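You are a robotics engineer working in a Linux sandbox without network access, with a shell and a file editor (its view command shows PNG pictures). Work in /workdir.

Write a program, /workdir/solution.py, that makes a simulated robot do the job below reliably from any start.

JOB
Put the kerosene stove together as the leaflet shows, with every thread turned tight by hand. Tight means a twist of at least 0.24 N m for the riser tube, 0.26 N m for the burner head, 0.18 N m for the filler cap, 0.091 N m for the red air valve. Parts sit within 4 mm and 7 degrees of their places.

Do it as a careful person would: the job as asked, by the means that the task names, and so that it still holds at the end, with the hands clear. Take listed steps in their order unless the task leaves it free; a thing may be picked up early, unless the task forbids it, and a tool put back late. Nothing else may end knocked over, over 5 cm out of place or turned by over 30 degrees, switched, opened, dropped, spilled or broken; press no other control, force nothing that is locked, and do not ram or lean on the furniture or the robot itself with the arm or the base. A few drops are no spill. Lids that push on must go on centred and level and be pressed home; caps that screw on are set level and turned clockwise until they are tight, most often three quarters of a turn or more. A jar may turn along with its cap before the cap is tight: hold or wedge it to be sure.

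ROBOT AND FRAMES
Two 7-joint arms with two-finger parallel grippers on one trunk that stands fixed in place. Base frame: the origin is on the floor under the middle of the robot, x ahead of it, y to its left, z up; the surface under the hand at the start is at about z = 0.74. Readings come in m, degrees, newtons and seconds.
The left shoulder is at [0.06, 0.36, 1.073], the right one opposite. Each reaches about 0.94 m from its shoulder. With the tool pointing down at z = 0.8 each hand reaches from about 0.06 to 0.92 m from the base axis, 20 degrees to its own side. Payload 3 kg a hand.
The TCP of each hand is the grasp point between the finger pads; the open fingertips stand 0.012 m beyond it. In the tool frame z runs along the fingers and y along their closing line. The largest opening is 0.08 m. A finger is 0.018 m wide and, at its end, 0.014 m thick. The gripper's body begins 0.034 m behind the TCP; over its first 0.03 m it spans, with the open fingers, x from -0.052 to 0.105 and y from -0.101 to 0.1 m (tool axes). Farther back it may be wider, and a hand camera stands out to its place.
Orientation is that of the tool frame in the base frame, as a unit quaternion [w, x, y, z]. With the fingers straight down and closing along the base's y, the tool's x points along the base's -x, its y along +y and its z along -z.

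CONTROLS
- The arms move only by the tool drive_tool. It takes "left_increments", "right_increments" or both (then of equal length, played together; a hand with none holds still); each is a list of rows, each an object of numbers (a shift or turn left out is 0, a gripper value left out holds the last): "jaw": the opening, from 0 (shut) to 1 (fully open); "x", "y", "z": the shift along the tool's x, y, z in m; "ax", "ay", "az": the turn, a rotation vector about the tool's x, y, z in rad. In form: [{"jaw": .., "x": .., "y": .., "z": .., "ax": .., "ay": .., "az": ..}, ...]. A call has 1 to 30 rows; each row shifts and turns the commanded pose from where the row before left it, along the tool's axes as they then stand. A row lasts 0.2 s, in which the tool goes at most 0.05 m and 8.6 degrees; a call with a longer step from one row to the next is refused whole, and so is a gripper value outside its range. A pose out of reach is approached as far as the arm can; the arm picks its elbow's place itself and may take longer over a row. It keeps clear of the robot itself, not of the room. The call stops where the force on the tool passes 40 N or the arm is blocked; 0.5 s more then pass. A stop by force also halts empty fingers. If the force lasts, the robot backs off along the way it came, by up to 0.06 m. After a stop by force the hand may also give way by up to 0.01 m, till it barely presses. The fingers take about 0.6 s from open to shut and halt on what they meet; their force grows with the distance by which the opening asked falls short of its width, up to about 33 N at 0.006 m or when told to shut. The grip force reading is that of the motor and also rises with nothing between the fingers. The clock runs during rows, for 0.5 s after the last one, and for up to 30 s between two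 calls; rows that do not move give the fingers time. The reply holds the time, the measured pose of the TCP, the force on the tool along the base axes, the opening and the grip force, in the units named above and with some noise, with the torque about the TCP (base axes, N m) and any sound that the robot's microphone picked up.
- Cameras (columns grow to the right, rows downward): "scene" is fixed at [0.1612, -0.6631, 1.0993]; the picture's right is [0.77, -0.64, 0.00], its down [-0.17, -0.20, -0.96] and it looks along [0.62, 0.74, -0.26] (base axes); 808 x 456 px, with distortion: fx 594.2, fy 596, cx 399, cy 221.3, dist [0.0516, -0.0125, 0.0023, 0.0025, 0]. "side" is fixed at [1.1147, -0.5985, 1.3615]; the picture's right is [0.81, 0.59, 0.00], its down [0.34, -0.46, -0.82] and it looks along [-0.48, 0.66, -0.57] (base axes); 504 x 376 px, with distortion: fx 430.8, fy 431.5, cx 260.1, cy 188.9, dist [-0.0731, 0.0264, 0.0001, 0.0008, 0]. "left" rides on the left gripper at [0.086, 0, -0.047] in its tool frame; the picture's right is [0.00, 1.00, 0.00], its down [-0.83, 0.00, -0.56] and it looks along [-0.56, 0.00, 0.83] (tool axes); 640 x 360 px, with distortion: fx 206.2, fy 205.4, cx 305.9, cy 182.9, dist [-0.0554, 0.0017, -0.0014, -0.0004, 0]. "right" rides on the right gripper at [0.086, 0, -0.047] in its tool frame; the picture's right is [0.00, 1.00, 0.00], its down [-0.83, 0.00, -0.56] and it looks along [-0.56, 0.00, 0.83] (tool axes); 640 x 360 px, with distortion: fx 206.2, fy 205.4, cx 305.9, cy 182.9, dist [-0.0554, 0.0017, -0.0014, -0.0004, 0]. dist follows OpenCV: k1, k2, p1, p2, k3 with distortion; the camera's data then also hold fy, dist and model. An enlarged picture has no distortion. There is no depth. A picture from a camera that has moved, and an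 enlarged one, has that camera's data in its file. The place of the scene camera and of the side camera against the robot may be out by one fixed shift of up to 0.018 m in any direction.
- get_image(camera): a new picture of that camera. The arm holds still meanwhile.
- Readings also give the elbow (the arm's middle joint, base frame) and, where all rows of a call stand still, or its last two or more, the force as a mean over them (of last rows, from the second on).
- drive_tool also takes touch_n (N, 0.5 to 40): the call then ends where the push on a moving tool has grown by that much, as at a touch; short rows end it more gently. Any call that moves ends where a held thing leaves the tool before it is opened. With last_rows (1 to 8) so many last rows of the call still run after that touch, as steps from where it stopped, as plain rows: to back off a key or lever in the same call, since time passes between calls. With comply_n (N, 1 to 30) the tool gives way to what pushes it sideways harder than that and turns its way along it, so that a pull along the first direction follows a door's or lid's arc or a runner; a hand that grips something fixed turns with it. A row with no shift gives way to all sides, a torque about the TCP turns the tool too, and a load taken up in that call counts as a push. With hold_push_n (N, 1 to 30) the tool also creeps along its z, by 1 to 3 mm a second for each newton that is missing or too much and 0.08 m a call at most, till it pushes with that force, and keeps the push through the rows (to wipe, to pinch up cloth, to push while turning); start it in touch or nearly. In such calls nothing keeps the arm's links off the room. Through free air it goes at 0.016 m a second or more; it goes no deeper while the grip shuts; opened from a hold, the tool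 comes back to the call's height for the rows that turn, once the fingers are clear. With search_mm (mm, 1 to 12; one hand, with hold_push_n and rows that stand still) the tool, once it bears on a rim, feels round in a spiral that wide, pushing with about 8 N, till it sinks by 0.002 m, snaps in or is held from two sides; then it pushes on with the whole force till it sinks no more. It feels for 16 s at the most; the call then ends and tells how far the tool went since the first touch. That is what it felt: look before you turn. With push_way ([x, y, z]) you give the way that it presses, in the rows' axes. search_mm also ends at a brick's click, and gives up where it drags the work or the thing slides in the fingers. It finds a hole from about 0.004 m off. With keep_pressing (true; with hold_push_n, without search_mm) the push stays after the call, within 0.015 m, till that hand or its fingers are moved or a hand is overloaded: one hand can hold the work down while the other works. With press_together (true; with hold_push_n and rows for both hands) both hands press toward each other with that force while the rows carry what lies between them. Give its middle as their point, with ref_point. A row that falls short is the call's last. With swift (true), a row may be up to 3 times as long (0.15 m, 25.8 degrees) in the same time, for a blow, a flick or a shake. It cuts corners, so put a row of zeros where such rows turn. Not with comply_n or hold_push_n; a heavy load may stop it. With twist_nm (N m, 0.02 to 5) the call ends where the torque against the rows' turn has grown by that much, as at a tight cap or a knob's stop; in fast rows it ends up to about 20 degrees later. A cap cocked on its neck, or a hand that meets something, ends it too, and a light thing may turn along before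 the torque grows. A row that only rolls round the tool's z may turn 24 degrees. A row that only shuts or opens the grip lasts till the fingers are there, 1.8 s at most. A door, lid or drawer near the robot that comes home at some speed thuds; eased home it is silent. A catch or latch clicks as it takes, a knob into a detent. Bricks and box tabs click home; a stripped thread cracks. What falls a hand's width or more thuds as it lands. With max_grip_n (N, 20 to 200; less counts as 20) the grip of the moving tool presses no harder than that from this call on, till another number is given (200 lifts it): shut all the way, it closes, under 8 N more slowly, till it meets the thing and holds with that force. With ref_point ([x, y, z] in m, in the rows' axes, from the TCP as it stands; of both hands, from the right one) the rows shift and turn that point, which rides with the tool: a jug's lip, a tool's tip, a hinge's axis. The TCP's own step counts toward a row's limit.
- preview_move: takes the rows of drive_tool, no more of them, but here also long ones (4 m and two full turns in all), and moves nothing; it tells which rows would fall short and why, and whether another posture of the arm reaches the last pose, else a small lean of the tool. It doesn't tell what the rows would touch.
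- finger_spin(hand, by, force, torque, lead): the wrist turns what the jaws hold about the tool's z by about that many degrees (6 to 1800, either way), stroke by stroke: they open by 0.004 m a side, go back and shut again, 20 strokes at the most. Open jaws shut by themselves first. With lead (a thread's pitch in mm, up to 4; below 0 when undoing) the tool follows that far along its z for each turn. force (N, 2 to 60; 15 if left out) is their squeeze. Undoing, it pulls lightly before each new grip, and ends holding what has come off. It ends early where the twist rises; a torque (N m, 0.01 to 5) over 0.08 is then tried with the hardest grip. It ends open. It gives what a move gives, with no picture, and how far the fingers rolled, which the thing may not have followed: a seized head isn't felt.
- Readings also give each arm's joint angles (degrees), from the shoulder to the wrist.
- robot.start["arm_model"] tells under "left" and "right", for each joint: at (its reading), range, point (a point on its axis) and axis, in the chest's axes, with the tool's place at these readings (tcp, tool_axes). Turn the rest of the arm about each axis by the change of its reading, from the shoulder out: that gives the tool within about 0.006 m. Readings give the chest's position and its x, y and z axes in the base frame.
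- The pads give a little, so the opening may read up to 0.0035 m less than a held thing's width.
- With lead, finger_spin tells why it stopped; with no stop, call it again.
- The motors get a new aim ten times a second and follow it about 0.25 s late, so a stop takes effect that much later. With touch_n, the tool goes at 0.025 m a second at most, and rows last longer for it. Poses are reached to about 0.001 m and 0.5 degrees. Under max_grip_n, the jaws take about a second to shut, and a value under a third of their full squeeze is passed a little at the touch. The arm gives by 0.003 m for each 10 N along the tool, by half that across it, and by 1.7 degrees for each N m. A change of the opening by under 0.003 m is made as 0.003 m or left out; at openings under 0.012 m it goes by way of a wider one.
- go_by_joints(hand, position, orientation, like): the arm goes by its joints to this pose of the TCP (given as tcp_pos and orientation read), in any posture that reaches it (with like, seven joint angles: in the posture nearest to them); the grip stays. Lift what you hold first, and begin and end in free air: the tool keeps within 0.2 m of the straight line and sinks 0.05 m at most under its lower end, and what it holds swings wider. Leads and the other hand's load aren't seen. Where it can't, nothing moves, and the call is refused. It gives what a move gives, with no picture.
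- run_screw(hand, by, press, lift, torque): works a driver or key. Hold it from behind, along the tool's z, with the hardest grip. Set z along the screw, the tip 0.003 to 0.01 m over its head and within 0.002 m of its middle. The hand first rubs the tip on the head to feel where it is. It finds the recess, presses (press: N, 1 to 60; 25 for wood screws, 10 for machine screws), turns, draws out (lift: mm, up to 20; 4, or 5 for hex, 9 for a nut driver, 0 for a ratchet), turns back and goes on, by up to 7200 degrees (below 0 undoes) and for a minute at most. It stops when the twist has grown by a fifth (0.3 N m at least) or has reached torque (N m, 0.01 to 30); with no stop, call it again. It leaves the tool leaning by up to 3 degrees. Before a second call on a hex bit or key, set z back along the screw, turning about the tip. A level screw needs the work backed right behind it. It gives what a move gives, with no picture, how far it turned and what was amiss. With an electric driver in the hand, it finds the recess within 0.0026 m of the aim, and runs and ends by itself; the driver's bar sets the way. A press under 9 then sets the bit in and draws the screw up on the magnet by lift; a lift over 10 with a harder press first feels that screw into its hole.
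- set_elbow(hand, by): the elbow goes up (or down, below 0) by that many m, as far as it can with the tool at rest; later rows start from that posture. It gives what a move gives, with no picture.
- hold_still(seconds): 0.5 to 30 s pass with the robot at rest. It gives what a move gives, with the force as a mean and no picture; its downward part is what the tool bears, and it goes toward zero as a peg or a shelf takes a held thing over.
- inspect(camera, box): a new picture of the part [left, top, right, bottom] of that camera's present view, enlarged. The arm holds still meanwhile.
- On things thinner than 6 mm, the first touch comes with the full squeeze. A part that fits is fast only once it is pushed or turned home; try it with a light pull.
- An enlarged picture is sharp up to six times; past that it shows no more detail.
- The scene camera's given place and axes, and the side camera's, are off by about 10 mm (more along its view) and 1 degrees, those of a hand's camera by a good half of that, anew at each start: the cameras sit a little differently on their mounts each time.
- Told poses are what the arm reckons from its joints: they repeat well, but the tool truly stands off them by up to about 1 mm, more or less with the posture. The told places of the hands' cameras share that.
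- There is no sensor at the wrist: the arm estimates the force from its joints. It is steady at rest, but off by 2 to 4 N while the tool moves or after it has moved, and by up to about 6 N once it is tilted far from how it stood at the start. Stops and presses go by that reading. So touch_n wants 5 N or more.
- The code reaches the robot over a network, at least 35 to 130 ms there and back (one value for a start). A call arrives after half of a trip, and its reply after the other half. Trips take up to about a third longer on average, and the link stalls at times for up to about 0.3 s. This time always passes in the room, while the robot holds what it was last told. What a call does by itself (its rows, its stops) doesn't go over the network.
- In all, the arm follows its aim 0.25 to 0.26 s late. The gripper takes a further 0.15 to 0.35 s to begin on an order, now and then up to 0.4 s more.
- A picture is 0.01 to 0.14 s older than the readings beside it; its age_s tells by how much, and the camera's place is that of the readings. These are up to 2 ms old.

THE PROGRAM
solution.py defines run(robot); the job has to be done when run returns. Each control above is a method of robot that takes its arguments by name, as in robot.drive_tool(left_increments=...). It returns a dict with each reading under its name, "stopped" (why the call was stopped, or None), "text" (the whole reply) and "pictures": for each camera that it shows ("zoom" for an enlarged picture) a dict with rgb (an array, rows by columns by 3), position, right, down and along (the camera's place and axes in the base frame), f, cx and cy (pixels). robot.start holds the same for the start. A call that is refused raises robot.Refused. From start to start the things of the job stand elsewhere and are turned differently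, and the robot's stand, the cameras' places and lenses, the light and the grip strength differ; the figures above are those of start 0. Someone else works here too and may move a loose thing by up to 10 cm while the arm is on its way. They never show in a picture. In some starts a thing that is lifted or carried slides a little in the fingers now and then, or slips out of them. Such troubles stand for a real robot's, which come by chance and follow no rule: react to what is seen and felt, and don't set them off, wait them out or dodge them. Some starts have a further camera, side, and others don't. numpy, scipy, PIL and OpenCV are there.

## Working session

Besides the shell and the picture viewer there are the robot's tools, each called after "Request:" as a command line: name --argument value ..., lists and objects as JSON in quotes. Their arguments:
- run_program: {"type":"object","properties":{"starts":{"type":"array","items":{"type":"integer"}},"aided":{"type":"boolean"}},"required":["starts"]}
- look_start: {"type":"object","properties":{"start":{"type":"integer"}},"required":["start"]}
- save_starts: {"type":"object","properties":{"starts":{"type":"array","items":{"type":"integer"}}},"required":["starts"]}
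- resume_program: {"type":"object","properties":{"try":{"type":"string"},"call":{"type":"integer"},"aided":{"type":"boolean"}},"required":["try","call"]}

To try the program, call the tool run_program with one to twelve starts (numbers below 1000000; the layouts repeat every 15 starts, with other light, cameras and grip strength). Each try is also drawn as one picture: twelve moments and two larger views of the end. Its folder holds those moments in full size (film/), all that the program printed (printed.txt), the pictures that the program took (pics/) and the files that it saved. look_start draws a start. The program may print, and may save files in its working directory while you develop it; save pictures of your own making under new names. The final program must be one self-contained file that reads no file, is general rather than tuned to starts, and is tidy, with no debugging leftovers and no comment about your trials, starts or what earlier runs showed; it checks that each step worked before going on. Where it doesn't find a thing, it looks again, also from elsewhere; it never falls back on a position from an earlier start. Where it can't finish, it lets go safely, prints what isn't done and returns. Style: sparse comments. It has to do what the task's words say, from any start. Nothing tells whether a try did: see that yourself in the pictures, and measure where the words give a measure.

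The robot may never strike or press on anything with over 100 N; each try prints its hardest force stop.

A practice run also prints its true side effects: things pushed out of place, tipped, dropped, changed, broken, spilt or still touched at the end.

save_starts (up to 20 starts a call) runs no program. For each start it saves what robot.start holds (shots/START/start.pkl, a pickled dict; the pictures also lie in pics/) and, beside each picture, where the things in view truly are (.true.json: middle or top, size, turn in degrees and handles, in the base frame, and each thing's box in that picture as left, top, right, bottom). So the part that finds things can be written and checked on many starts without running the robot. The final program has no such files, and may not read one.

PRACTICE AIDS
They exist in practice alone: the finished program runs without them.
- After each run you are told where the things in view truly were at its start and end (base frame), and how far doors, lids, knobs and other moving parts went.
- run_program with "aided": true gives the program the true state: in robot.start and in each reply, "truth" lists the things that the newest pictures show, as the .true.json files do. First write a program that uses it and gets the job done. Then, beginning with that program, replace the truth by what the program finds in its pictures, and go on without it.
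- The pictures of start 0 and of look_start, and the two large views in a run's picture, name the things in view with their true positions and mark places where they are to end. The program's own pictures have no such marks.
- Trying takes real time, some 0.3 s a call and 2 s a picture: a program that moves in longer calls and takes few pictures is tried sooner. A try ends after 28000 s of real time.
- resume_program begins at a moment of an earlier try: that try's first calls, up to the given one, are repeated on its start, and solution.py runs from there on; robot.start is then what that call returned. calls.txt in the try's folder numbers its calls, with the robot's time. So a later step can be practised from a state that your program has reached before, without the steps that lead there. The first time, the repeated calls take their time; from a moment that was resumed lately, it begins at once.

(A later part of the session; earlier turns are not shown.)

```bash
cd /workdir && cat dev/scen.py; echo ------; cat dev/t_rake.py; echo ------; cat dev/t_job.py; echo -----; cat dev/probe.py; cat tools/build.sh tools/final.sh tools/par.sh
```

```text
# dev: forces rarely used recoveries
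SC=dict(rng=None,done=set())
_carry=Job.carry_out
def _scen(self,step):
    w,part=self.world,step.part
    if SC['rng'] is None: SC['rng']=np.random.default_rng(int(abs(w.tank.T[0,3])*1e7))
    if part not in SC['done']:
        SC['done'].add(part); r=SC['rng'].random()
        if part in(w.cup,w.outer_cap) and r<0.25:
            dbg('SCENARIO drag by',w.handle.name); a=SC['rng'].uniform(0,6.28)
            self.shift(w.tank,round_patch(0.02)+w.tank.T[:3,3]+bearing(a)*0.06)
        elif part in(w.valve,w.riser,w.inner_cap,w.guard,w.ring,w.burner,w.strainer) and r<0.13:
            dbg('SCENARIO nudge',part.name); self.survey([part]); self.nudge(part)
        elif part is w.legs[1] and r<0.35:
            dbg('SCENARIO lay and nudge',part.name); self.survey([part]); self.relay(part); self.nudge(part)
    return _carry(self,step)
_scen.__name__='carry_out'
Job.carry_out=_scen
------
# offline: puts the part of a step beyond reach and sees whether the planner gets it back
__name__='x'; import sys; ARGS=sys.argv[1:]; sys.argv=['x']; exec(open('/workdir/dev/t_drop.py').read())
def push(self,p):
    part=PART[0]; self.use(p.arm); p.arm.jaw(0); self.reach(shifted(p.source,backing(p.source)*STAND_OFF),p.pick)
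    way=unit((p.goal-p.source)[:3,3]); tip=(p.source[:3,3]+p.source[:3,2]*8*MM)*[1,1,0]
    part.T=pushed(part,tip+.026*way,.06*way)[-1]; put(p.arm,p.pick); p.arm.move(shifted(p.goal,EZ*.07)); LOG.append('push')
def sweep(self,part,leg,pick):
    T=leg.T; self.pick_up(leg,pick); q=self.arm.q; plan=cheapest(self.sweeps(part,self.world.cloud(part,leg)))
    if not plan: raise Mishap('no sweep in hand')
    self.reach(shifted(plan.source@inv(self.grip),EZ*.04),plan.pick); put(self.arm,plan.place)
    part.T=plan.goal@inv(plan.source)@part.T
    LOG.append(f'SWEEP {leg.name} {self.arm.side[0]} p{self.grasp.pitch/DEG:.0f} h{self.grasp.G[2,3]/MM:.0f} e{self.grasp.G[0,3]/MM:.0f} to {(part.middle[:2]/MM).round()}')
    self.travel(q); release(self,pick.source); leg.attach(self.world.block)
def nudge(self,part):
    PART[0]=part; p=self.plan_push(part); self.push(p) if p else self.rake(part)
PART=[None]; Workshop.push=push; Workshop.sweep=sweep; Workshop.nudge=nudge
def far_case(seed):
    rng=np.random.default_rng(seed); run=87+seed%12; C=cks(run); names=list(C)[:10]; name=names[(seed//12*3+seed)%len(names)]
    job=from_ck(C[name]); w=job.world; step=next(s for s in job.steps.values() if s.part.name==name); part=step.part
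    if part.T is None: return None
    part.base=None; tree=cKDTree(w.cloud(part))
    for k in range(5000):
        p=np.array([rng.uniform(.9,1.01),rng.uniform(-.5,.3),0]); R=spin(rng.uniform(0,6.28))@part.rests[rng.integers(len(part.rests))]
        T=shifted(R,p-apply(R,part.model.centre)*[1,1,0]+EZ*TABLE); P=apply(T,part.model.cloud)
        far=min(norm(p[:2]-a.chain.shoulder[:2]) for a in job.arms.values()); L=apply(inv(w.leaflet.T),P)
        if tree.query(P)[0].min()>1*MM and (L[:,0].max()<0 or abs(L[:,1]).min()>.21) and far>.9: break
    part.T=T; part.dropped=True
    return job,step,f'{seed} r{run} {name} at {(p[:2]/MM).round()} far {far/MM:.0f} gap {tree.query(P)[0].min()/MM:.0f} tilt {np.arccos(np.clip(T[2,2],-1,1))/DEG:.0f}'
for seed in map(int,ARGS):
    c=far_case(seed)
    if c:
        job,step,text=c; LOG.clear(); t0=time.time(); Job.tighten=lambda *a:None
        ok=_p(job,job.carry_out,step,tries=2); back=_p(job,job.return_block,tries=1)
        print('ok  ' if ok else 'FAIL','' if back else 'BLOCK',text,f'{time.time()-t0:.0f}s','; '.join(LOG),flush=True)
------
exec(open('/workdir/dev/offline.py').read())
LOG=[]
def dbg(*a,**k):
    if a[0] in('make way','shift','MISHAP'): LOG.append(' '.join(str(x.round().astype(int).tolist() if isinstance(x,np.ndarray) else x) for x in a).replace("'",''))
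print=lambda *a,_p=print,**k: _p(*a,**k) if k else None
def goto(self,q):
    arm=self.arm; load=apply(self.grip,self.held.model.cloud) if self.held else np.zeros((1,3))
    route(arm,q,Relief(self.world.cloud(self.held)),load); put(arm,q)
def put(arm,q):
    T=arm.chain.forward(q[None])[0][0]; r=arm.readings
    r[f'{arm.side}_joint angles']=q/DEG; r[f'{arm.side}_tcp_pos']=T[:3,3]; r[f'{arm.side}_orientation']=np.roll(Rotation.from_matrix(T[:3,:3]).as_quat(),1)
def amove(arm,goal,*a,**k):
    q,ok=arm.chain.follow(goal[None],arm.q[None]); put(arm,q[0])
Arm.move=amove; Arm.calibrate=lambda a:True
def jaw(arm,o): arm.readings[f'{arm.side}_opening']=o
Arm.jaw=jaw
def take(self,thing,tr):
    self.use(tr.arm); thing.T=tr.source; g=tr.source@tr.grasp.G
    self.reach(shifted(g,backing(g)*STAND_OFF),tr.pick); put(tr.arm,tr.pick); tr.arm.jaw(tr.grasp.width)
    thing.attach(None); self.held,self.grasp,self.width,self.grip=thing,tr.grasp,tr.grasp.width,inv(tr.grasp.G); self.last=tr
def release(self,T):
    self.arm.move(T@inv(self.grip)); self.held.T=T; self.held=None; self.arm.jaw(ajar(self.width)); self.arm.move(shifted(self.arm.T,backing(self.arm.T)*STAND_OFF))
def set_down(self,goal,near):
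    t=self.held; self.reach(shifted(goal@inv(self.grip),EZ*.03),near); release(self,goal)
    rest=min(t.rests,key=lambda T:abs(np.arccos(T[2,2])-np.arccos(np.clip(t.T[2,2],-1,1))))
    up=unit(t.T[2,:3]*[1,1,0] if abs(rest[2,2])<.99 else EX)*norm(rest[2,:2])+EZ*rest[2,2]
    T=turned(t.T,swing(t.T[:3,:3]@up,EZ),t.T[:3,3]); t.T=pose([*T[:2,3],TABLE+rest[2,3]],T[:3,:3])
    LOG.append(f'relay {t.name} {self.arm.side[0]}{self.last.cost:.1f} to {goal[:2,3].round(2)} tilt {np.arccos(np.clip(goal[2,2],-1,1))/DEG:.0f}')
def drag(self,thing,tr): self.take(thing,tr); release(self,tr.goal)
def place(self,step):
    tr=self.fetch(step); self.reach(tr.goal@lift(step.depth+.03)@inv(self.grip),tr.place); release(self,tr.goal@lift(-step.travel)); step.part.attach(self.world.tank)
    if tr.cost>1.5 or step.part.name=="air valve": LOG.append(f'({step.part.name} {tr.cost:.1f}/{tr.grasp.pitch/DEG:.0f})')
def tighten(self,step):
    p,s=self.plan_strokes(step); self.use(p.arm); self.reach(shifted(p.source@p.grasp.G,EZ*.045),p.pick)
    if s<3: LOG.append(f'({step.part.name} stroke {s/DEG:.0f})')
def nudge(self,part):
    t0=time.time(); p=self.plan_push(part)
    if not p: raise Mishap(f'no push {time.time()-t0:.0f}s')
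    self.use(p.arm); p.arm.jaw(0); self.reach(shifted(p.source,backing(p.source)*STAND_OFF),p.pick)
    way=unit((p.goal-p.source)[:3,3]); tip=(p.source[:3,3]+p.source[:3,2]*8*MM)*[1,1,0]
    part.T=pushed(part,tip+.026*way,.06*way)[-1]; put(p.arm,p.pick); p.arm.move(shifted(p.goal,EZ*.07))
    LOG.append(f'nudge {p.arm.side[0]} from {(tip[:2]/MM).round()} way {heading(way)/DEG:.0f} lean {np.arccos(-p.source[2,2])/DEG:.0f} {time.time()-t0:.0f}s')
Workshop.nudge=nudge
Cell.withdraw=lambda s,w: s.arm.move(shifted(s.arm.T,w)); Cell.travel=goto; Cell.take=take; Cell.set_down=set_down; Cell.drag=drag; Job.place=place; Job.tighten=tighten; Cell.survey=lambda *a:None; Workshop.study_tank=lambda s:None; Job.check_fit=lambda *a:None; World.forget=lambda *a:None
_p=Job.persist; Job.persist=lambda s,*a,tries=0:_p(s,*a,tries=2)
if __name__=='__main__':
  for n in map(int,sys.argv[1:]):
    job=make_job(n%15,n//15); t0=time.time(); LOG.clear()
    if n%15==6: job.world.tank.T=turned(job.world.tank.T,-EY*5*DEG,np.array([.551,0,.754]))
    job.work()
    print(n,'OK' if len(job.finished)==len(job.steps) else 'FAILED',round(time.time()-t0),'; '.join(LOG),flush=True)
-----


def _probe(self, *a):
    pass
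Job.probe = _probe
_drive=Arm.call
def _stops(self,control,**k):
    r=_drive(self,control,**k); s=r.get('stopped')
    extra=[l for l in r['text'].split('\n') if re.search('sound|crack|thud|click|heard',l,re.I)]
    if extra or s and not re.search('torque grew|force on the tool changed',s): dbg('STOP',control,s,*extra)
    return r
Arm.call=_stops
def save(job,tag):
    w=job.world; os.makedirs('ck',exist_ok=True)
    st=dict(tag=tag,things=[(t.local,t.base and t.base.name,t.certainty) for t in w.things],top=w.top,tight=[t.name for t in job.finished],home=job.block_home,arm=job.arm.side,out=[a.side for a in job.out],
            arms={s:(a.mount,a.table_tone,a.offset,a.lens) for s,a in job.arms.items()},readings={k:v for k,v in job.arm.readings.items() if k not in('pictures','truth')},calls=CALLS[0],told={s:a.told for s,a in job.arms.items()},dropped=[t.dropped for t in w.things])
    pickle.dump(st,open(f'ck/{CALLS[0]}.pkl','wb')); dbg('CHECKPOINT',tag)
_p = Job.persist
def _persist(s,task,*a,tries=0):
    if not s.held: save(s,task.__name__+' '+(a[0].part.name if a and isinstance(a[0],Step) else ''))
    return _p(s,task,*a,tries=min(tries or 9,TRIES))
TRIES=7
Job.persist=_persist
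_t=Job.tighten
def _tighten(s,step): save(s,'tighten '+step.part.name); return _t(s,step)
Job.tighten=_tighten
def load(robot,path):
    st=pickle.load(open(path,'rb')); CALLS[0]=st['calls']
    real=robot.start
    class Proxy:
        start=dict(st['readings'],pictures={s:v[3] for s,v in st['arms'].items()})
        def __getattr__(self,k): return getattr(robot,k)
    job=Job(Proxy()); w=job.world; by={t.name:t for t in w.things}
    for t,(local,base,c) in zip(w.things,st['things']): t.local,t.base,t.certainty=local,by.get(base),c
    w.top=st['top']; w.leaflet_views=[None]*4; job.finished={by[n] for n in st['tight']}; job.block_home=st['home']
    job.arm=job.arms[st['arm']]; job.out={job.arms[s] for s in st['out']}
    for s,(m,tone,off,_) in st['arms'].items(): a=job.arms[s]; a.mount,a.table_tone,a.offset=m,tone,off; a.told=st.get('told',{}).get(s,MOUNT)
    for t,d in zip(w.things,st.get('dropped',[])): t.dropped=d
    for t in (w.riser,w.burner):
        if t in job.finished: w.hold_tank_by(t)
    return job
def resume(robot,path,last=None):
    job=load(robot,path)
    for step in job.steps.values():
        if step.part not in job.finished and not job.persist(job.carry_out,step) or step.part.name==last: break
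    else:
        if job.block_home is not None: job.persist(job.return_block)
        job.persist(job.park)
    print([s.part.name for s in job.steps.values() if s.part not in job.finished])
#!/bin/bash
# build.sh [dev files...]
cd /workdir; cat src/*.py "$@" > solution.py; python3 -m py_compile solution.py && rm -rf __pycache__ && wc -l solution.py
#!/bin/bash
cd /workdir; cat src/*.py | grep -v '#D$' > solution.py; python3 -m py_compile solution.py && rm -rf __pycache__ && wc -l solution.py; grep -n "dbg\|probe" solution.py
#!/bin/bash
# par.sh script args...: runs the script on two cores, half of the arguments each
export OMP_NUM_THREADS=1 OPENBLAS_NUM_THREADS=1; s=$1; shift; A=(); B=(); i=0
for x in "$@"; do if ((i++%2)); then B+=($x); else A+=($x); fi; done
timeout ${TMO:-550} python3 $s "${A[@]}" > /tmp/a.txt 2>&1 & timeout ${TMO:-550} python3 $s "${B[@]}" > /tmp/b.txt 2>&1; wait; cat /tmp/a.txt /tmp/b.txt
```

```bash
cd /workdir && cat src/g_world.py; cat src/f_arm.py
```

```text
# ---------------------------------------------------------------- what is on the table

LIKELY, SURE = 1.15, 1.45  # how well a picture has to match a thing


def leaning(T):
    """The poses that a leg may have with its foot in a hole of the block."""
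    return [pose(T[:3, 3], rot(w)) for w in grid([7.6 * DEG, 7.6 * DEG, 0], 1.5 * DEG)]


def sparse(model, count=40):
    return model.cloud[::len(model.cloud) // count + 1]


def round_patch(radius):
    points = grid([radius, radius, 0], 0.01)
    return points[norm(points) < radius]


def all_round(low, high, width):
    return tuple((low, high, width, a, 0, 0) for a in range(0, 180, 15))


class Thing:
    """`grips`: the stretches of its axis where the pads may hold it, as (from, to, width) in mm and, for a thing
    that is not round, the turn of the grip in degrees and its x and y."""

    def __init__(self, name, model, *grips, topples=True):
        self.name, self.model, self.grips = name, model, grips
        self.fixtures = ()  # models of what is fast on it, in its frame
        self.rests = sorted(model.rests, key=lambda T: -T[2, 2]) if topples else [EYE]
        self.local = None  # its pose in the room or, where it has one, on its base
        self.base = None
        self.certainty = 0.0
        self.dropped = False  # it may lean or lie on something
        self.failures = collections.Counter()  # by hand and kind of grasp
        self.mirages = []  # places where it seemed to be and was not

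    @property
    def T(self):
        if self.base is None:
            return self.local
        return None if self.base.T is None else self.base.T @ self.local

    @T.setter
    def T(self, T):
        self.local = T if self.base is None else inv(self.base.T) @ T

    @property
    def fitted(self):
        return self.base is not None and self.base.model is TANK

    def attach(self, base):
        T, self.base = self.T, base
        self.T = T

    @property
    def grasps(self):
        return grasps(self.model, self.grips, *self.fixtures)

    def doubts(self, arm, some):
        return np.array([0.6 * self.failures[arm.side, g.kind] for g in some])

    def missed_at(self, point):
        return any(norm(point - place) < 0.025 for place in self.mirages)

    def rolled(self, poses):
        """The valve rolls on its hub until a wing dips to the table. Its pose is kept as if the wings were level."""
        rolls = (0, -8, 8, -16, 16, -23, 23) if self.model is VALVE else (0,)
        return [T @ spin(a * DEG) for T in poses for a in rolls]

    def at_rest(self, T):
        """The pose with the roll taken out that a lying thing may have about its axis."""
        if abs(T[2, 2]) > 0.5:
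            return T
        return T @ spin(wrap(heading(T[2, :2]) - np.pi / 2, np.pi))

    def lookalikes(self):
        """Poses on the table for which the present one may have been mistaken."""
        axis, radius = self.T[:3, 2], self.model.radius
        if abs(axis[2]) > 0.9:
            return [pose([*self.middle[:2], TABLE]) @ rest for rest in self.rests if rest[2, 2] * axis[2] < -0.9]
        slides = grid([0.7 * radius, 0, 0], 0.012)[:, :1] * axis * [1, 1, 0]
        return self.rolled([shifted(turned(self.T, EZ * a, self.middle), slide) for a in (0, np.pi) for slide in slides])

    @property
    def sunk(self):
        return TABLE - apply(self.T, self.model.cloud)[:, 2].min()

    @property
    def middle(self):
        return apply(self.T, self.model.centre)

    @property
    def upright(self):
        return self.T[2, 2] > np.cos(12 * DEG)


class World:
    def __init__(self):
        self.tank = Thing('tank', TANK, *all_round(78.8, 88.8, 28), topples=False)
        self.handle = None  # the part, screwed tight, by which the tank is held once its boss is covered
        self.strainer = Thing('strainer', STRAINER, (14, 23, 21), (0, 14, 14.1))
        self.filler_cap = Thing('filler cap', FILLER_CAP, (0, 22.5, 32.7))
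        self.valve = Thing('air valve', VALVE, (0, 9, 11.6, 0, 0, 0), (8.8, 13, 27.7, 90, 0, 0))
        self.valve.rests = self.valve.rests[:3:2]  # it doesn't stay on the edge of a wing
        self.plunger = Thing('plunger', PLUNGER, (52.2, 61.8, 18.9), (32, 40.1, 24))
        self.riser = Thing('riser tube', RISER, (0.7, 26.2, 25.8))
        self.cup = Thing('spirit cup', SPIRIT_CUP, (0, 12, 50.2))
        self.burner = Thing('burner head', BURNER, (33, 42.5, 47.1), (30, 33, 58.2), (44, 48.5, 31), (0, 20, 18.6))
        self.inner_cap = Thing('inner flame cap', INNER_CAP, (0, 13.6, 21))
        self.outer_cap = Thing('outer flame cap', OUTER_CAP, (0, 25.4, 39.4))
        self.guard = Thing('wind guard', WIND_GUARD, (0, 33.3, 57.4))
        self.guard.rests = self.guard.rests[:2]  # it looks the same upside down
        self.legs = [Thing(f'leg {k + 1}', LEG, (70, 146, 9.2), (50, 105, 9.2), (15, 55, 9.2)) for k in range(3)]
        self.ring = Thing('pan ring', PAN_RING, *((0, 9.6, 41.6, a, 0, 57.3) for a in (0, 120, 240)),
                          *((0, 9.6, 18.8, a, 0, 69.1) for a in range(30, 390, 60)))
        self.block = Thing('block', BLOCK, *((6, 26.5, 60, 0, x, 0) for x in (35, 60, 85, 110)), topples=False)
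        self.leaflet = Thing('leaflet', LEAFLET, topples=False)
        self.things = [self.leaflet, self.block, self.tank, self.strainer, self.filler_cap, self.valve, self.plunger, self.riser,
                       self.cup, self.burner, self.inner_cap, self.outer_cap, self.guard, *self.legs, self.ring]
        for leg, slot in zip(self.legs, SLOTS):
            leg.base, leg.local, leg.rests = self.block, slot, leg.rests[1:]  # it doesn't stand by itself
        self.top = np.zeros((0, 2))  # outline of the table's top, as far as it has been seen
        self.leaflet_views, self.leaflet_votes = [], 0.0
        self.haunts = {}  # for the tank or the block, while it is lost: a lid over all places where it may be

    def hold_tank_by(self, part):
        (low, high, width), z = part.grips[0], part.local[2, 3] / MM
        self.handle, self.tank.grips = part, all_round(z + low, z + high, width)
        self.tank.fixtures += (Model(*(s.moved(part.local) for s in part.model.solids)),)

    def known(self, *skip):
        return [t for t in self.things if t.T is not None and t not in skip]

    def missing(self):
        return [t for t in self.things if t.local is None]

    def doubtful(self):
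        return [t for t in self.things[1:] if t.local is None or not t.base and t.certainty < SURE]

    def solids(self, *skip):
        return [(t.model, t.T) for t in self.known(*skip)]

    def cloud(self, *skip):
        lids = [lid for thing, lid in self.haunts.items() if thing.T is None]
        return np.concatenate([np.zeros((0, 3)), *lids] + [apply(T, model.cloud) for model, T in self.solids(*skip)])

    def stove(self, *skip):
        """The tank and the parts on it as one model."""
        parts = [t for t in self.things if t.fitted and t not in skip]
        return Model(*TANK.solids, *(s.moved(t.local) for t in parts for s in t.model.solids), folds=1) if parts else TANK

    def group(self, *things):
        """The things with all that stands on them."""
        return [t for t in self.things if t in things or t.base in things]

    def inset(self, points):
        """How far the points are inside the table's edges."""
        planes = ConvexHull(self.top).equations
        return -(np.asarray(points)[..., :2] @ planes[:, :2].T + planes[:, 2]).max(-1)

    def forget(self, thing):
        if thing in (self.tank, self.block) and thing.T is not None:
            top = max(apply(t.T, t.model.corners)[:, 2].max() for t in self.group(thing))
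            self.haunts[thing] = round_patch(thing.model.radius + 0.1) + [*thing.middle[:2], top]
        thing.base = thing.local = None

    def refute(self, thing):
        """Forgets a thing that is not where it seemed to be."""
        thing.mirages.append(thing.middle)
        self.forget(thing)

    def table_in(self, view):
        """Masks of a whole picture: the bare table, and all within its outline."""
        table = view.likeness('table') > 0.25
        _, labels, stats, _ = cv2.connectedComponentsWithStats(cv2.erode(np.uint8(table), np.ones((3, 3), np.uint8)))
        sure = np.isin(labels, 1 + np.flatnonzero(stats[1:, cv2.CC_STAT_AREA] > 2500))
        if not sure.any():
            return table, sure
        rim = cv2.convexHull(np.int32(np.argwhere(sure)[:, ::-1]))[:, 0]
        seen = view.on_level(rim, TABLE)[:, :2]
        self.top = np.r_[self.top, seen[norm(seen - view.eye[:2]) < 0.7]]
        return table, cv2.fillConvexPoly(np.zeros(table.shape, np.uint8), rim, 1) > 0

    def find_leaflet(self, view):
        """Adds the picture to the evidence for where the leaflet leans: paper on the board, table at its foot."""
        table, area = self.table_in(view)
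        free = ~grown(covered(view, view.blinds), 3)
        paper = (view.likeness('paper') * area - 1.5 * table) * free
        board = np.array([(s * 0.19, y, s * 0.265) for s in (0.02, 0.06, 0.12, 0.2, 0.3, 0.45) for y in np.linspace(-0.2, 0.2, 11)])
        foot = board[:11] * EY - 0.008 * EX
        places, yaws = grid([0.12, 0.4, 0], 0.01) + [1.0, 0, TABLE], np.arange(-33, 34, 3) * DEG
        self.leaflet_views.append(view)
        self.leaflet_votes += np.array([lookup(view, paper, apply(spin(a), board) + places[:, None]).sum(1)
                                        + 2 * lookup(view, table * free, apply(spin(a), foot) + places[:, None]).sum(1) for a in yaws])
        a, p = np.unravel_index(self.leaflet_votes.argmax(), self.leaflet_votes.shape)
        if self.leaflet_votes[a, p] > 28:
            slack = [0.01, 0.01, 1e-4, 1e-4, 1e-4, 0.04]
            self.leaflet.T = refine(self.leaflet_views, LEAFLET, pose(places[p]) @ spin(yaws[a]), slack, widths=(4, 3, 2, 1.3))[0]
        dbg('leaflet', self.leaflet_votes[a, p], places[p], yaws[a] / DEG, self.leaflet.T is not None and (self.leaflet.T[:3, 3] / MM, heading(self.leaflet.T[:3, 0]) / DEG))  #D

    def explore(self, view, thing, guesses, reach):
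        """The pose in which the thing, resting on the table or on others, best fits the picture; and how well."""
        model, others, cloud = thing.model, self.solids(thing), self.cloud(thing, self.leaflet)
        tree, relief = cKDTree(cloud), Relief(cloud)

        def afloat(T):
            points = apply(T, sparse(model, 150))
            over_others = max(tree.query(points)[0].min() - 4 * MM, relief.gaps(EYE[None], points, [0])[0, 0], 0)
            return min(points[:, 2].min() - TABLE, over_others)

        T, edges = explore(view, model, guesses, reach, others, lambda T: abs(afloat(T)))
        share, colours = colour_fit(view, model, T, others)
        twin = any(t.model is model and norm(t.middle - apply(T, model.centre)) < 0.02 for t in self.known(thing))
        twin = twin or within(apply(T, model.cloud), others).mean() > 0.2
        dbg('explore', thing.name, round(edges, 2), np.round([share, colours], 2), round(afloat(T) / MM), twin, apply(T, model.centre) / MM, T[:3, 2], TRUTH(thing), view=(view, [(model, T)], others))  #D
        if share < 0.45 or colours < 0.4 or abs(afloat(T)) > 0.012 or twin:
            return T, 0.0
        sight = unit(apply(T, model.centre) - view.eye)  # the distance is what the picture tells least well
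        return shifted(T, sight * afloat(T) / max(-sight[2], 0.5)), edges

    def blobs(self, view):
        """Patches of a whole picture that are neither table nor a known thing, largest first."""
        table, area = self.table_in(view)
        strange = area & ~table & ~grown(covered(view, self.solids() + view.blinds, 2), 4)
        count, labels = cv2.connectedComponents(cv2.morphologyEx(np.uint8(strange), cv2.MORPH_OPEN, np.ones((3, 3), np.uint8)))
        out = []
        for k in range(1, count):
            points = view.on_level(np.argwhere(labels == k)[:, ::-1], TABLE + 0.01)
            middle = np.median(points, 0)
            size = len(points) * view.pixel_size(middle) ** 2
            if size > 70 * MM ** 2 and norm(middle - view.eye) < 0.62:
                out.append((size, points))
        return [points for _, points in sorted(out, key=lambda b: -b[0])]

    def recognise(self, view, blob, things):
        """Which of the things the blob is: a list of (certainty, thing, pose), best first."""
        others = self.solids()
        known = covered(view, others + view.blinds, 4) > 0
        near = np.zeros(known.shape, np.uint8)
        for pixel in np.round(view.project(blob[::len(blob) // 3000 + 1])).astype(int):
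            cv2.circle(near, tuple(map(int, pixel)), int(5 * MM / view.pixel_size(blob.mean(0))) + 2, 1, -1)
        odd = (1 - view.likeness('table')) * near * ~known
        gains = {p: view.likeness(p) * odd for p in PAINTS}
        total = max(odd.sum(), 1.0)
        models = {thing: self.stove() if thing is self.tank else thing.model for thing in things}
        rough = [(*self.match_colours(view, blob, model, rest, gains, known), thing, model) for thing, model in models.items()
                 if max(gains[s.paint].sum() for s in model.solids) > 0.15 * total for rest in thing.rests]
        rough.sort(key=lambda r: -r[0])
        out = []
        for gain, guesses, thing, model in rough[:6]:
            if gain > max(0.45 * rough[0][0], 0):
                reach, tilt = max(4 * MM, 0.07 * model.radius), (0.05 if thing is self.tank else 0.015)
                slack = [reach, reach, 1.5 * MM, tilt, tilt, 0.15]
                T, edges = locate([view], model, thing.rolled(guesses), [reach, reach, 0], slack, others)
                if thing is self.tank:
                    T, edges = best_third(view, model, T, slack, others)
                share, colours = colour_fit(view, model, T, others)
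                points, _, area = sample(view, model, T)
                explains = min(lookup(view, odd, points).sum() * area / total, 1.0)
                if edges > 0.25 and colours > 0.4 and share > 0.45:
                    out.append((edges + 0.5 * colours + 0.7 * explains + 0.06 * (T[2, 2] > 0.9), thing, thing.at_rest(T)))
        return sorted(out, key=lambda r: -r[0])

    @staticmethod
    def match_colours(view, blob, model, rest, gains, known):
        """Slides the model over the blob at all turns. Returns the best gain and the poses that come near it."""
        period = 2 * np.pi if abs(rest[2, 2]) < 0.99 else 2 * np.pi / model.folds if model.folds else 0
        rest = shifted(rest, -apply(rest, model.centre) * [1, 1, 0])
        spread = view.on_level(view.project(blob), TABLE + apply(rest, model.centre)[2])
        low, high = np.percentile(spread, [1, 99], axis=0)
        step = max(model.radius / 3.5, norm(high - low) / 25)
        found = []
        for yaw in np.arange(0, period, 12 * DEG) if period else [0.0]:
            T = pose([*(low + high)[:2] / 2, TABLE]) @ spin(yaw) @ rest
            points, paints, area = sample(view, model, T, 120)
            best, gain = np.zeros(3), 0.0
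            for shifts in grid([*((high - low)[:2] / 2 + step), 0], step), grid([step, step, 0], step / 3.01):
                moved = points + (best + shifts)[:, None]
                scores = sum(lookup(view, gains[p], moved[:, paints == p]).sum(1) for p in set(paints))
                scores = area * (scores - 0.35 * (~lookup(view, known, moved, True)).sum(1))
                best, gain = best + shifts[scores.argmax()], scores.max()
            found.append((gain, shifted(T, best)))
        best = max(gain for gain, _ in found)
        finer = np.arange(-5, 6, 2) * DEG if model.radius > 0.06 and period else [0.0]
        return best, [turned(T, EZ * a, apply(T, model.centre)) for gain, T in found if gain >= best - 0.2 * abs(best) for a in finer]

    def learn(self, view, blob):
        """Names the blob if it can. A better match takes a name over from a worse one."""
        loose = [t for t in self.things[1:] if not t.base and (t.T is None or t not in (self.tank, self.block, *self.legs))]
        for certainty, thing, T in self.recognise(view, blob, loose)[:1]:
            if certainty > max(LIKELY if thing.T is None else thing.certainty, SURE * thing.missed_at(apply(T, thing.model.centre))):
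                thing.T, thing.certainty = T, certainty
                return thing
        return None


# ---------------------------------------------------------------- driving one arm

FULL_OPENING = 0.08


class Mishap(Exception):
    """A step did not go as planned and has to be thought out again."""


class Slip(Mishap):
    """The held thing has got away from the fingers."""


class Bump(Mishap):
    """The hand has met something where nothing should be."""


class Cornered(Mishap):
    """There is no room for the hand."""


def rows_to(start, goal, length, turn=7 * DEG, about=np.zeros(3)):
    """Rows from start to goal. The point `about` (tool frame) goes straight."""
    w = rotvec(start[:3, :3].T @ goal[:3, :3])
    count = int(max((norm(apply(goal - start, about)) + norm(np.cross(w, about))) / length, norm(w) / turn)) + 1
    path = between(start, goal, count, about)
    return [dict(zip(('x', 'y', 'z', 'ax', 'ay', 'az'), map(float, [*(inv(p) @ q)[:3, 3], *w / count])))
            for p, q in zip(path, path[1:])]


def pause(count):
    return [{'x': 0.0}] * count


class Arm:
    def __init__(self, robot, readings, side):
        self.robot, self.readings, self.side = robot, readings, side
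        chest = pose(readings['chest position'], np.array(readings['chest axes']).T)
        self.chain = Chain(readings['arm_model'][side], chest)
        self.lens = readings['pictures'][side]
        self.mount, self.still = MOUNT, False
        self.table_tone = np.array([4.6, -0.29, -0.03])
        self.offset = np.zeros(3)  # from the told place of the tool to the one that its pictures give
        told = inv(self.T) @ View(self.lens).T
        self.told = told if norm(apply(told - MOUNT, [0 * EZ, 0.1 * EZ])).max() > 2.3 * MM else MOUNT

    def call(self, control, **arguments):
        try:
            reply = getattr(self.robot, control)(**arguments)
        except self.robot.Refused as refusal:
            raise Mishap(f'{control} was refused: {refusal}') from None
        self.readings.update(reply)
        self.still = control in ('get_image', 'inspect')
        return reply

    def read(self, name):
        return np.array(self.readings[f'{self.side}_{name}'], float)

    @property
    def T(self):
        return pose(self.read('tcp_pos') + self.offset, Rotation.from_quat(np.roll(self.read('orientation'), -1)).as_matrix())

    @property
    def q(self):
        return self.read('joint angles') * DEG

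    @property
    def opening(self):
        return float(self.read('opening'))

    def drive(self, rows, **options):
        """Plays the rows; returns why they were stopped, if they were."""
        for k in range(0, len(rows), 30):
            stopped = self.call('drive_tool', **{f'{self.side}_increments': rows[k:k + 30]}, **options)['stopped']
            if stopped:
                return stopped
        return None

    def move(self, goal, length=0.03, turn=7 * DEG, about=np.zeros(3), wait=0, **options):
        return self.drive(rows_to(self.T, goal, length, turn, about) + pause(wait), **options)

    def rest(self):
        if not self.still:
            self.drive(pause(3))

    def settle(self, goal, tolerance=0.3 * MM, about=np.zeros(3)):
        """Corrects the pose until the point `about` is where it should be."""
        for _ in range(4):
            if norm(apply(self.T, about) - apply(goal, about)) < tolerance and norm(rotvec(self.T[:3, :3].T @ goal[:3, :3])) < DEG:
                break
            self.move(goal, 0.01, about=about, wait=2)

    def go(self, goal, q):
        quaternion = np.roll(Rotation.from_matrix(goal[:3, :3]).as_quat(), 1)
        try:
            return self.call('go_by_joints', hand=self.side, position=(goal[:3, 3] - self.offset).tolist(),
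                             orientation=quaternion.tolist(), like=(q / DEG).tolist())['stopped']
        except Mishap as refusal:
            dbg('REFUSED', refusal)  #D
            return self.trace(q)

    def trace(self, q):
        """Takes the tool along the way that the joints would take to q, at an even pace."""
        way = self.chain.forward(np.linspace(self.q, q, 9))[0]
        count = max(8 * norm(np.diff(way[:, :3, 3], axis=0)).max() / 0.03,
                    8 * norm(rotvec(way[1:, :3, :3] @ way[:-1, :3, :3].transpose(0, 2, 1))).max() / (7 * DEG))
        way = self.chain.forward(np.linspace(self.q, q, int(count) + 2))[0]
        return self.drive([row for a, b in zip(way, way[1:]) for row in rows_to(a, b, 0.04, 8 * DEG)])

    def jaw(self, opening, **options):
        self.drive([{'jaw': float(np.clip(opening / FULL_OPENING, 0, 1))}], **options)

    def camera(self):
        whole = View(self.lens, self.mount)
        whole.T = self.T @ self.mount
        return whole

    def sees(self, point):
        whole = self.camera()
        return norm(point - whole.eye) < 0.48 and whole.inside(whole.project(point), 35)

    def picture(self, points=None, margin=0.0):
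        """The whole view, or the part of it round the points."""
        if points is None:
            return self.view(self.call('get_image', camera=self.side)['pictures'][self.side])
        whole = self.camera()
        pixels = np.clip(whole.project(points), 0, whole.size)
        span = np.ptp(pixels, axis=0) + 2 * margin / whole.pixel_size(np.mean(points, 0))
        size = whole.size * np.clip((span / whole.size).max(), 1 / 6, 1)
        corner = np.clip((pixels.min(0) + pixels.max(0) - size) / 2, 0, whole.size - size)
        box = [*map(float, corner), *map(float, corner + size)]
        return self.view(self.call('inspect', camera=self.side, box=box)['pictures']['zoom'])

    def view(self, picture):
        view = View(picture, self.mount, self.told)
        self.offset = view.tool[:3, 3] - self.read('tcp_pos')
        view.blinds = [(hand_in_view(round(self.opening, 4)), view.tool)]
        if 'dist' in picture and np.any(picture['dist']):
            teal = (view.tones[..., 1] < -0.16) & (np.abs(view.tones[..., 2] + 0.03) < 0.15)
            if teal.mean() > 0.08:
                self.table_tone = np.median(view.tones[teal], 0)
        view.table_tone = self.table_tone
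        return view

    def calibrate(self):
        """Finds how the camera sits on the hand, from pictures of the fingers."""
        self.mount = MOUNT
        for opening, reach, sides in ((0.04, 12 * MM, [0]), (FULL_OPENING, 2 * MM, [-1, 1])):
            self.jaw(opening)
            self.drive(pause(2))
            model = fingers(opening)
            views = [self.picture(apply(self.T, model.cloud[model.cloud[:, 1] * s >= 0]), reach + 2 * MM) for s in sides]
            for view in views:
                view.T, view.blinds = self.mount, []
            F, quality = locate(views, model, [EYE], np.array([1, 1, 2]) * reach, [reach] * 3 + [1.2 * DEG] * 3,
                                axes=MOUNT[:3, :3], tries=5)
            self.mount = inv(F) @ self.mount
        dbg('calibrated', self.side, round(quality, 2), (self.mount - MOUNT)[:3, 3] / MM, rotvec(self.mount[:3, :3] @ MOUNT[:3, :3].T) / DEG)  #D
        if quality < 0.3:
            self.move(turned(shifted(self.T, EZ * 0.03), EZ * 25 * DEG, self.T[:3, 3]))
            raise Mishap(f'the {self.side} fingers are not to be made out')
```

```bash
cd /workdir && ls runs | tail -30; for s in 117 121; do echo == $s; cat runs/036_start$s/printed.txt | head -50; wc -l runs/036_start$s/calls.txt; done; ls runs/034_start72 runs/034_start72/ck; cat dev/rec.py
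```

```text
034_start67
034_start72
034_start74
034_start80
034_start97
034_start99
035_start100
035_start101
035_start102
035_start103
035_start104
035_start105
035_start106
035_start107
035_start108
035_start109
035_start110
035_start112
036_start113
036_start114
036_start115
036_start116
036_start117
036_start118
036_start119
036_start120
036_start121
036_start122
036_start123
036_start124
== 117
Mishap: the burner head slipped out of the fingers.
Mishap: the tank has turned in the fingers.
Mishap: the inner flame cap slipped out of the fingers.
Mishap: the inner flame cap cannot be reached.
Mishap: the inner flame cap is not where it should be.
Mishap: the block cannot be moved aside.
Mishap: the tank has moved.
Mishap: the strainer slipped out of the fingers.
Mishap: the block cannot be moved aside.
Mishap: the block cannot be moved aside.
Mishap: the air valve slipped out of the fingers.
Mishap: the air valve slipped out of the fingers.
Mishap: the block cannot be moved aside.
Mishap: the block cannot be moved aside.
Mishap: the block cannot be moved aside.
Mishap: the block cannot be moved aside.
Mishap: the block cannot be moved aside.
Mishap: the inner flame cap cannot be reached.
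Mishap: the inner flame cap cannot be reached.
Mishap: the inner flame cap cannot be reached.
Mishap: the inner flame cap is not where it should be.
Mishap: the inner flame cap cannot be reached.
Mishap: the inner flame cap cannot be reached.
Mishap: the inner flame cap cannot be reached.
Mishap: the inner flame cap cannot be reached.
Mishap: the inner flame cap cannot be reached.
Mishap: the inner flame cap cannot be reached.
Mishap: the inner flame cap cannot be reached.
Mishap: the inner flame cap cannot be reached.
Mishap: the inner flame cap cannot be reached.
Mishap: the inner flame cap cannot be reached.
Mishap: the inner flame cap cannot be reached.
Mishap: the inner flame cap cannot be reached.
Mishap: the inner flame cap cannot be reached.
Mishap: the inner flame cap cannot be reached.
Mishap: the block cannot be moved aside.
Mishap: the block cannot be moved aside.
Mishap: the block cannot be moved aside.
The block is not back in its place.
Not done: inner flame cap, outer flame cap, wind guard, leg 1, leg 2, leg 3, pan ring.
1433 runs/036_start117/calls.txt
== 121
Mishap: the fingers met something beside the spirit cup.
Mishap: something on the table has moved.
Mishap: the air valve slipped out of the fingers.
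Mishap: the air valve cannot be reached.
Mishap: the air valve cannot be reached.
Mishap: the air valve cannot be reached.
Mishap: the air valve cannot be reached.
Mishap: the air valve cannot be reached.
Mishap: the air valve cannot be reached.
Mishap: the air valve cannot be reached.
Mishap: the air valve cannot be reached.
Mishap: the air valve cannot be reached.
Mishap: the air valve cannot be reached.
Mishap: the air valve cannot be reached.
Mishap: the air valve cannot be reached.
Mishap: the air valve cannot be reached.
Mishap: the air valve cannot be reached.
Mishap: the air valve cannot be reached.
Mishap: the air valve cannot be reached.
Mishap: the air valve cannot be reached.
Mishap: the air valve cannot be reached.
Not done: air valve, plunger, riser tube, spirit cup, burner head, inner flame cap, outer flame cap, wind guard, leg 1, leg 2, leg 3, pan ring.
564 runs/036_start121/calls.txt
runs/034_start72:
calls.txt
ck
film
film.png
log.txt
pics
printed.txt
solution.py
v

runs/034_start72/ck:
0.pkl
14.pkl
212.pkl
247.pkl
277.pkl
374.pkl
452.pkl
52.pkl
579.pkl
616.pkl
688.pkl
7.pkl
774.pkl
814.pkl


# dev: log and overlays
import pickle, time, os, re
np.set_printoptions(precision=2,suppress=True,linewidth=200,legacy='1.25')
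CALLS=[0]; CLOCK=[0]; T0=time.time(); NV=[0]
_call=Arm.call
def _count(self,control,**k):
    r=_call(self,control,**k); CALLS[0]+=1; CLOCK[0]=r.get('clock',CLOCK[0]); return r
Arm.call=_count
def dbg(*a,view=None):
    tag=''
    if view:
        v,things,others=view; NV[0]+=1; tag=f'[v{NV[0]}]'; os.makedirs('v',exist_ok=True)
        im=(255*(v.rgb[:,:,::-1]/255.)**0.75).astype('uint8')
        for m,T in things:
            for u,w in outline(v,m,T,others,7)[1]: cv2.circle(im,(int(round(u*4)),int(round(w*4))),4,(255,0,255),-1,cv2.LINE_AA,2)
        cv2.imwrite(f'v/{NV[0]}.jpg',im)
        with open(f'v/{NV[0]}.pkl','wb') as f: pickle.dump(dict(rgb=v.rgb,T=v.T,tool=v.tool,f=v.f,c=v.c,dist=v.dist,tone=v.table_tone,things=[T for m,T in things],others=[(MODELNAME(m),T) for m,T in others],name=MODELNAME(things[0][0]),opening=OPEN[0]),f)
    with open('log.txt','a') as f: print(re.sub(r' +',' ',' '.join(map(str,(f'#{CALLS[0]} {CLOCK[0]:.0f}s/{time.time()-T0:.0f}',*a,tag)))).replace('[ ','[').replace('array',''),file=f)
MODELNAME=lambda m: next((k for k,v in globals().items() if v is m),None)
OPEN=[0]
_view=Arm.view
def _rec(self,p): OPEN[0]=self.opening; return _view(self,p)
Arm.view=_rec
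TRUE={}; TN={'tank':'stove tank','strainer':'fuel strainer','plunger':'pump plunger','spirit cup':'copper spirit cup','air valve':'red air valve'}
_call2=Arm.call
def _truth(self,control,**k):
    r=_call2(self,control,**k); seen={}
    for t in r.get('truth') or []: seen.setdefault(t['name'],[]).append((*np.round(np.array(t['centre'])*1000).astype(int).tolist(),t['tilt']))
    TRUE.update(seen); return r
Arm.call=_truth
TRUTH=lambda t: TRUE.get('stove leg' if t.name.startswith('leg') else TN.get(t.name,t.name))
```

```bash
cd /workdir && cat dev/t_drop.py; cat dev/offline.py; cat src/e_kin.py
```

```text
# offline: drops the part of a step somewhere on the table and sees whether the planner copes
__name__='x'; exec(open('/workdir/dev/t_job.py').read())
def cks(run):
    out={}
    for p in sorted(glob.glob(f'/workdir/runs/032_start{run}/ck/*.pkl'),key=lambda p:int(p.split('/')[-1][:-4])):
        tag=pickle.load(open(p,'rb'))['tag']
        if tag.startswith('carry_out'): out[tag[10:]]=p
    return out
def case(seed):
    rng=np.random.default_rng(seed); run=87+seed%12; C=cks(run); name=list(C)[(seed//12*5+seed)%len(C)]
    job=from_ck(C[name]); w=job.world; step=next(s for s in job.steps.values() if s.part.name==name); part=step.part
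    if part.T is None: return None
    a,b=part.middle,job.seat(step)[:3,3]; part.base=None; tree=cKDTree(w.cloud(part))
    rests=[r for r in part.rests if part is not w.ring or r[2,2]>.9]
    for k in range(500):
        p=(a+(b-a)*rng.uniform(0.2,1)+rng.normal(0,.06,3))*[1,1,0]; R=spin(rng.uniform(0,6.28))@rests[rng.integers(len(rests))]
        T=shifted(R,p-apply(R,part.model.centre)*[1,1,0]+EZ*TABLE); P=apply(T,part.model.cloud)
        if tree.query(P)[0].min()>3*MM and not within(P,w.solids(part)).any() and p[0]>.56 and P[:,0].max()<w.leaflet.T[0,3]-.02: break
    part.T=T; part.dropped=True
    return job,step,f'{seed} r{run} {name} at {(p[:2]/MM).round()} tilt {np.arccos(np.clip(T[2,2],-1,1))/DEG:.0f} tank {norm(p[:2]-w.tank.T[:2,3])/MM:.0f}'
if len(sys.argv)>1 and sys.argv[0].endswith('t_drop.py'):
  for seed in map(int,sys.argv[1:]):
    c=case(seed)
    if c:
        job,step,text=c; LOG.clear(); t0=time.time(); Job.tighten=lambda *a:None
        ok=_p(job,job.carry_out,step,tries=1) and _p(job,job.return_block,tries=1)
        print('ok  ' if ok else 'FAIL',text,f'{time.time()-t0:.0f}s','; '.join(LOG),flush=True)
exec(open('/workdir/tools/lib.py').read())
import time
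NAMES={'stove tank':'tank','fuel strainer':'strainer','pump plunger':'plunger','copper spirit cup':'cup','inner flame cap':'inner_cap','outer flame cap':'outer_cap','wind guard':'guard','pan ring':'ring','filler cap':'filler_cap','red air valve':'valve','riser tube':'riser','burner head':'burner'}
def truth(s):
    out={}
    for f in glob.glob(f'/workdir/shots/{s}/pics/*.true.json'):
        for t in json.load(open(f))['things']: out[(t['name'],tuple(t['centre']))]=t
    return list(out.values())
class FakeRobot:
    def __init__(s,n): s.start=pickle.load(open(f'/workdir/shots/{n}/start.pkl','rb'))
def make_job(n,seed=0):
    rng=np.random.default_rng(seed*100+n)
    job=Job(FakeRobot(n)); w=job.world; tr=truth(n)
    for t in tr:
        if t['name'] in NAMES:
            th=getattr(w,NAMES[t['name']]); m=th.model
            rest=min(th.rests,key=lambda T:abs(np.arccos(np.clip(T[2,2],-1,1))/DEG-t['tilt']))
            T=spin(t['yaw']*DEG if t['tilt']<20 else rng.uniform(0,6.28))@rest
            th.T=shifted(T,(np.array(t['centre'])-apply(T,(m.low+m.high)/2))*[1,1,0]+EZ*TABLE)
    legs=[t for t in tr if t['name']=='stove leg']; a=legs[0]['yaw']*DEG
    p=np.mean([t['centre'] for t in legs],0)
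    if len(legs)<3: print('legs missing',n)
    w.block.T=pose([*(p+bearing(a)*0.055)[:2],TABLE])@spin(a)
    for l,s in zip(w.legs,SLOTS): l.T=w.block.T@s
    w.leaflet.T=pose([0.975,0.05,TABLE])
    w.top=np.array([(0.551,-.65),(0.551,.65),(1.25,.65),(1.25,-.65)])
    for t in w.things:
        if t.T is None: print('missing',n,t.name)
    return job
def from_ck(path,n=0):
    g=dict(globals()); exec(open('/workdir/dev/probe.py').read().split('def load(')[1].split('def resume')[0].join(['def load(','']),g); g['CALLS']=[0]
    return g['load'](None.__class__ and type('R',(),dict(start={}))(),path)

Thing.fixtures=()


# ---------------------------------------------------------------- the arm's kinematics

DOWN = np.diag([-1.0, 1.0, -1.0])
EASY_POSTURE = np.array([0, 35, 0, 90, 0, 60, -45]) * DEG
POSTURE_WEIGHT = np.array([0.0, 0.0, 1.0, 0.0, 0.5, 0.0, 0.0])

# balls that fill the forearm: from the wrist toward the elbow, along the wrist's axis, toward the hand, and their radius
FOREARM = np.array([(0, -10, 0, 44), (0, 35, 0, 44), (0, 85, 0, 44), (0, 0, 44, 44), (55, 88, 0, 38), (110, 78, 0, 38),
                    (165, 50, 0, 46), (215, 10, 0, 54), (270, 0, 0, 56), (330, 0, 0, 62)]) * MM
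UNDERSIDE = np.array([np.sin(a) * bearing(b) - np.cos(a) * EZ for a, n in ((0, 1), (0.7, 7), (1.4, 11))
                      for b in np.arange(n) * 2 * np.pi / n])


def aimed(yaw, pitch=0.0):
    """Tool axes, fingers down. The camera faces `yaw`; a positive pitch leans the fingers that way."""
    return rot(EZ * yaw) @ DOWN @ rot(-EY * pitch)


class Chain:
    """The joints of one arm. All methods take many postures at once."""

    def __init__(self, told, chest):
        self.zero = np.array(told['at']) * DEG
        self.points = apply(chest, told['point'])
        self.axes = unit(told['axis']) @ chest[:3, :3].T
        self.tool = chest @ pose(told['tcp'], Rotation.from_matrix(np.array(told['tool_axes']).T).as_matrix())
        self.low, self.high = np.array(told['range']).T * DEG + np.array([[4 * DEG], [-4 * DEG]])
        self.low[[3, 5]] = np.maximum(self.low[[3, 5]], [29 * DEG, 12 * DEG])  # stay off the stretched elbow and wrist
        self.shoulder = self.points[1]

    def may_reach(self, goals):
        """A quick test by the length of the arm."""
        wrist = apply(inv(self.tool), self.points[4])
        shoulder = np.einsum('...ji,...j->...i', goals[..., :3, :3], self.shoulder - goals[..., :3, 3])
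        span = np.hypot(norm(shoulder[..., :2]) - norm(wrist[:2]), shoulder[..., 2] - wrist[2])
        return span < norm(self.points[[1, 4]] - self.points[3]).sum()

    def forward(self, q):
        """Tool poses, and the points and axes of the joints."""
        R, p = np.tile(np.eye(3), (len(q), 1, 1)), np.zeros((len(q), 3))
        points, axes = [], []
        for k, (point, axis) in enumerate(zip(self.points, self.axes)):
            points.append(p + R @ point)
            axes.append(R @ axis)
            K, a = np.cross(np.eye(3), axis), (q[:, k] - self.zero[k])[:, None, None]
            R = R @ (np.eye(3) + np.sin(a) * K + (1 - np.cos(a)) * (K @ K))
            p = points[-1] - R @ point
        T = np.tile(EYE, (len(q), 1, 1))
        T[:, :3, :3], T[:, :3, 3] = R, p
        return T @ self.tool, np.stack(points, 1), np.stack(axes, 1)

    def forearm(self, q):
        """Points on the underside of the forearm and the wrist."""
        _, points, axes = self.forward(q)
        inward = -np.sign(self.shoulder[1])  # the arms are mirror images
        frame = np.stack([axes[:, 4], inward * axes[:, 5], np.cross(axes[:, 5], axes[:, 6])], 1)
        frame[:, ::2] *= np.sign(((points[:, 3::3] - points[:, 5:6]) * frame[:, ::2]).sum(2, keepdims=True))
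        centres = points[:, 5:6] + FOREARM[:, :3] @ frame
        return (centres[:, :, None] + FOREARM[:, 3, None, None] * UNDERSIDE).reshape(len(q), -1, 3)

    def follow(self, goals, q, rounds=25, ease=0.0):
        """Postures near q that reach the goals, and whether they do."""
        q = np.array(q)
        for k in range(rounds + 1):
            T, points, axes = self.forward(q)
            miss = np.c_[goals[:, :3, 3] - T[:, :3, 3], 0.3 * rotvec(goals[:, :3, :3] @ T[:, :3, :3].transpose(0, 2, 1))]
            if k == rounds or (not ease and np.abs(miss).max() < 0.05 * MM):
                return q, norm(miss) < 0.7 * MM
            J = np.concatenate([np.cross(axes, T[:, None, :3, 3] - points), 0.3 * axes], 2)
            miss *= np.minimum(1, 0.1 / np.maximum(norm(miss), 1e-9))[:, None]
            crowded = np.maximum(self.low + 0.3 - q, 0) - np.maximum(q - self.high + 0.3, 0)
            wish = (POSTURE_WEIGHT * (EASY_POSTURE - q) + 6 * crowded) * ease * (k < rounds - 8)
            free = np.ones_like(q)
            for _ in range(2):
                Jf = J * free[..., None]
                rest = miss - np.einsum('nji,nj->ni', Jf, wish)
                push = np.linalg.solve(Jf.transpose(0, 2, 1) @ Jf + 1e-4 * np.eye(6), rest[..., None])
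                step = (Jf @ push)[..., 0] + wish * free
                free = free * ~(((q <= self.low) & (step < 0)) | ((q >= self.high) & (step > 0)))
            q = np.clip(q + step * np.minimum(1, 0.35 / np.maximum(np.abs(step).max(1), 1e-9))[:, None], self.low, self.high)

    def solve(self, goals):
        """Easy postures for the goals, and whether they reach them."""
        goals = np.asarray(goals)
        q = np.tile(EASY_POSTURE, (len(goals), 1))
        wrist = goals[:, :3, 3] - 0.2 * goals[:, :3, 2] - self.shoulder
        ahead = self.forward(q[:1])[0][0, :3, 3] - self.shoulder
        q[:, 0] += np.sign(self.axes[0, 2]) * wrap(heading(wrist.T) - heading(ahead))
        T, _, axes = self.forward(q)
        twist = Rotation.from_matrix(T[:, :3, :3].transpose(0, 2, 1) @ goals[:, :3, :3]).as_quat()
        q[:, 6] += wrap(2 * np.arctan2(twist[:, 2], twist[:, 3])) * np.sign(axes[0, 6] @ T[0, :3, 2])
        return self.follow(goals, np.clip(q, self.low, self.high), 32, 0.15)

    def strain(self, q):
        """Zero for a comfortable posture, about one at a joint's end."""
        slack = np.minimum(q - self.low, self.high - q)
        return (np.maximum(1 - slack / (22 * DEG), 0) ** 2).sum(-1)
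```

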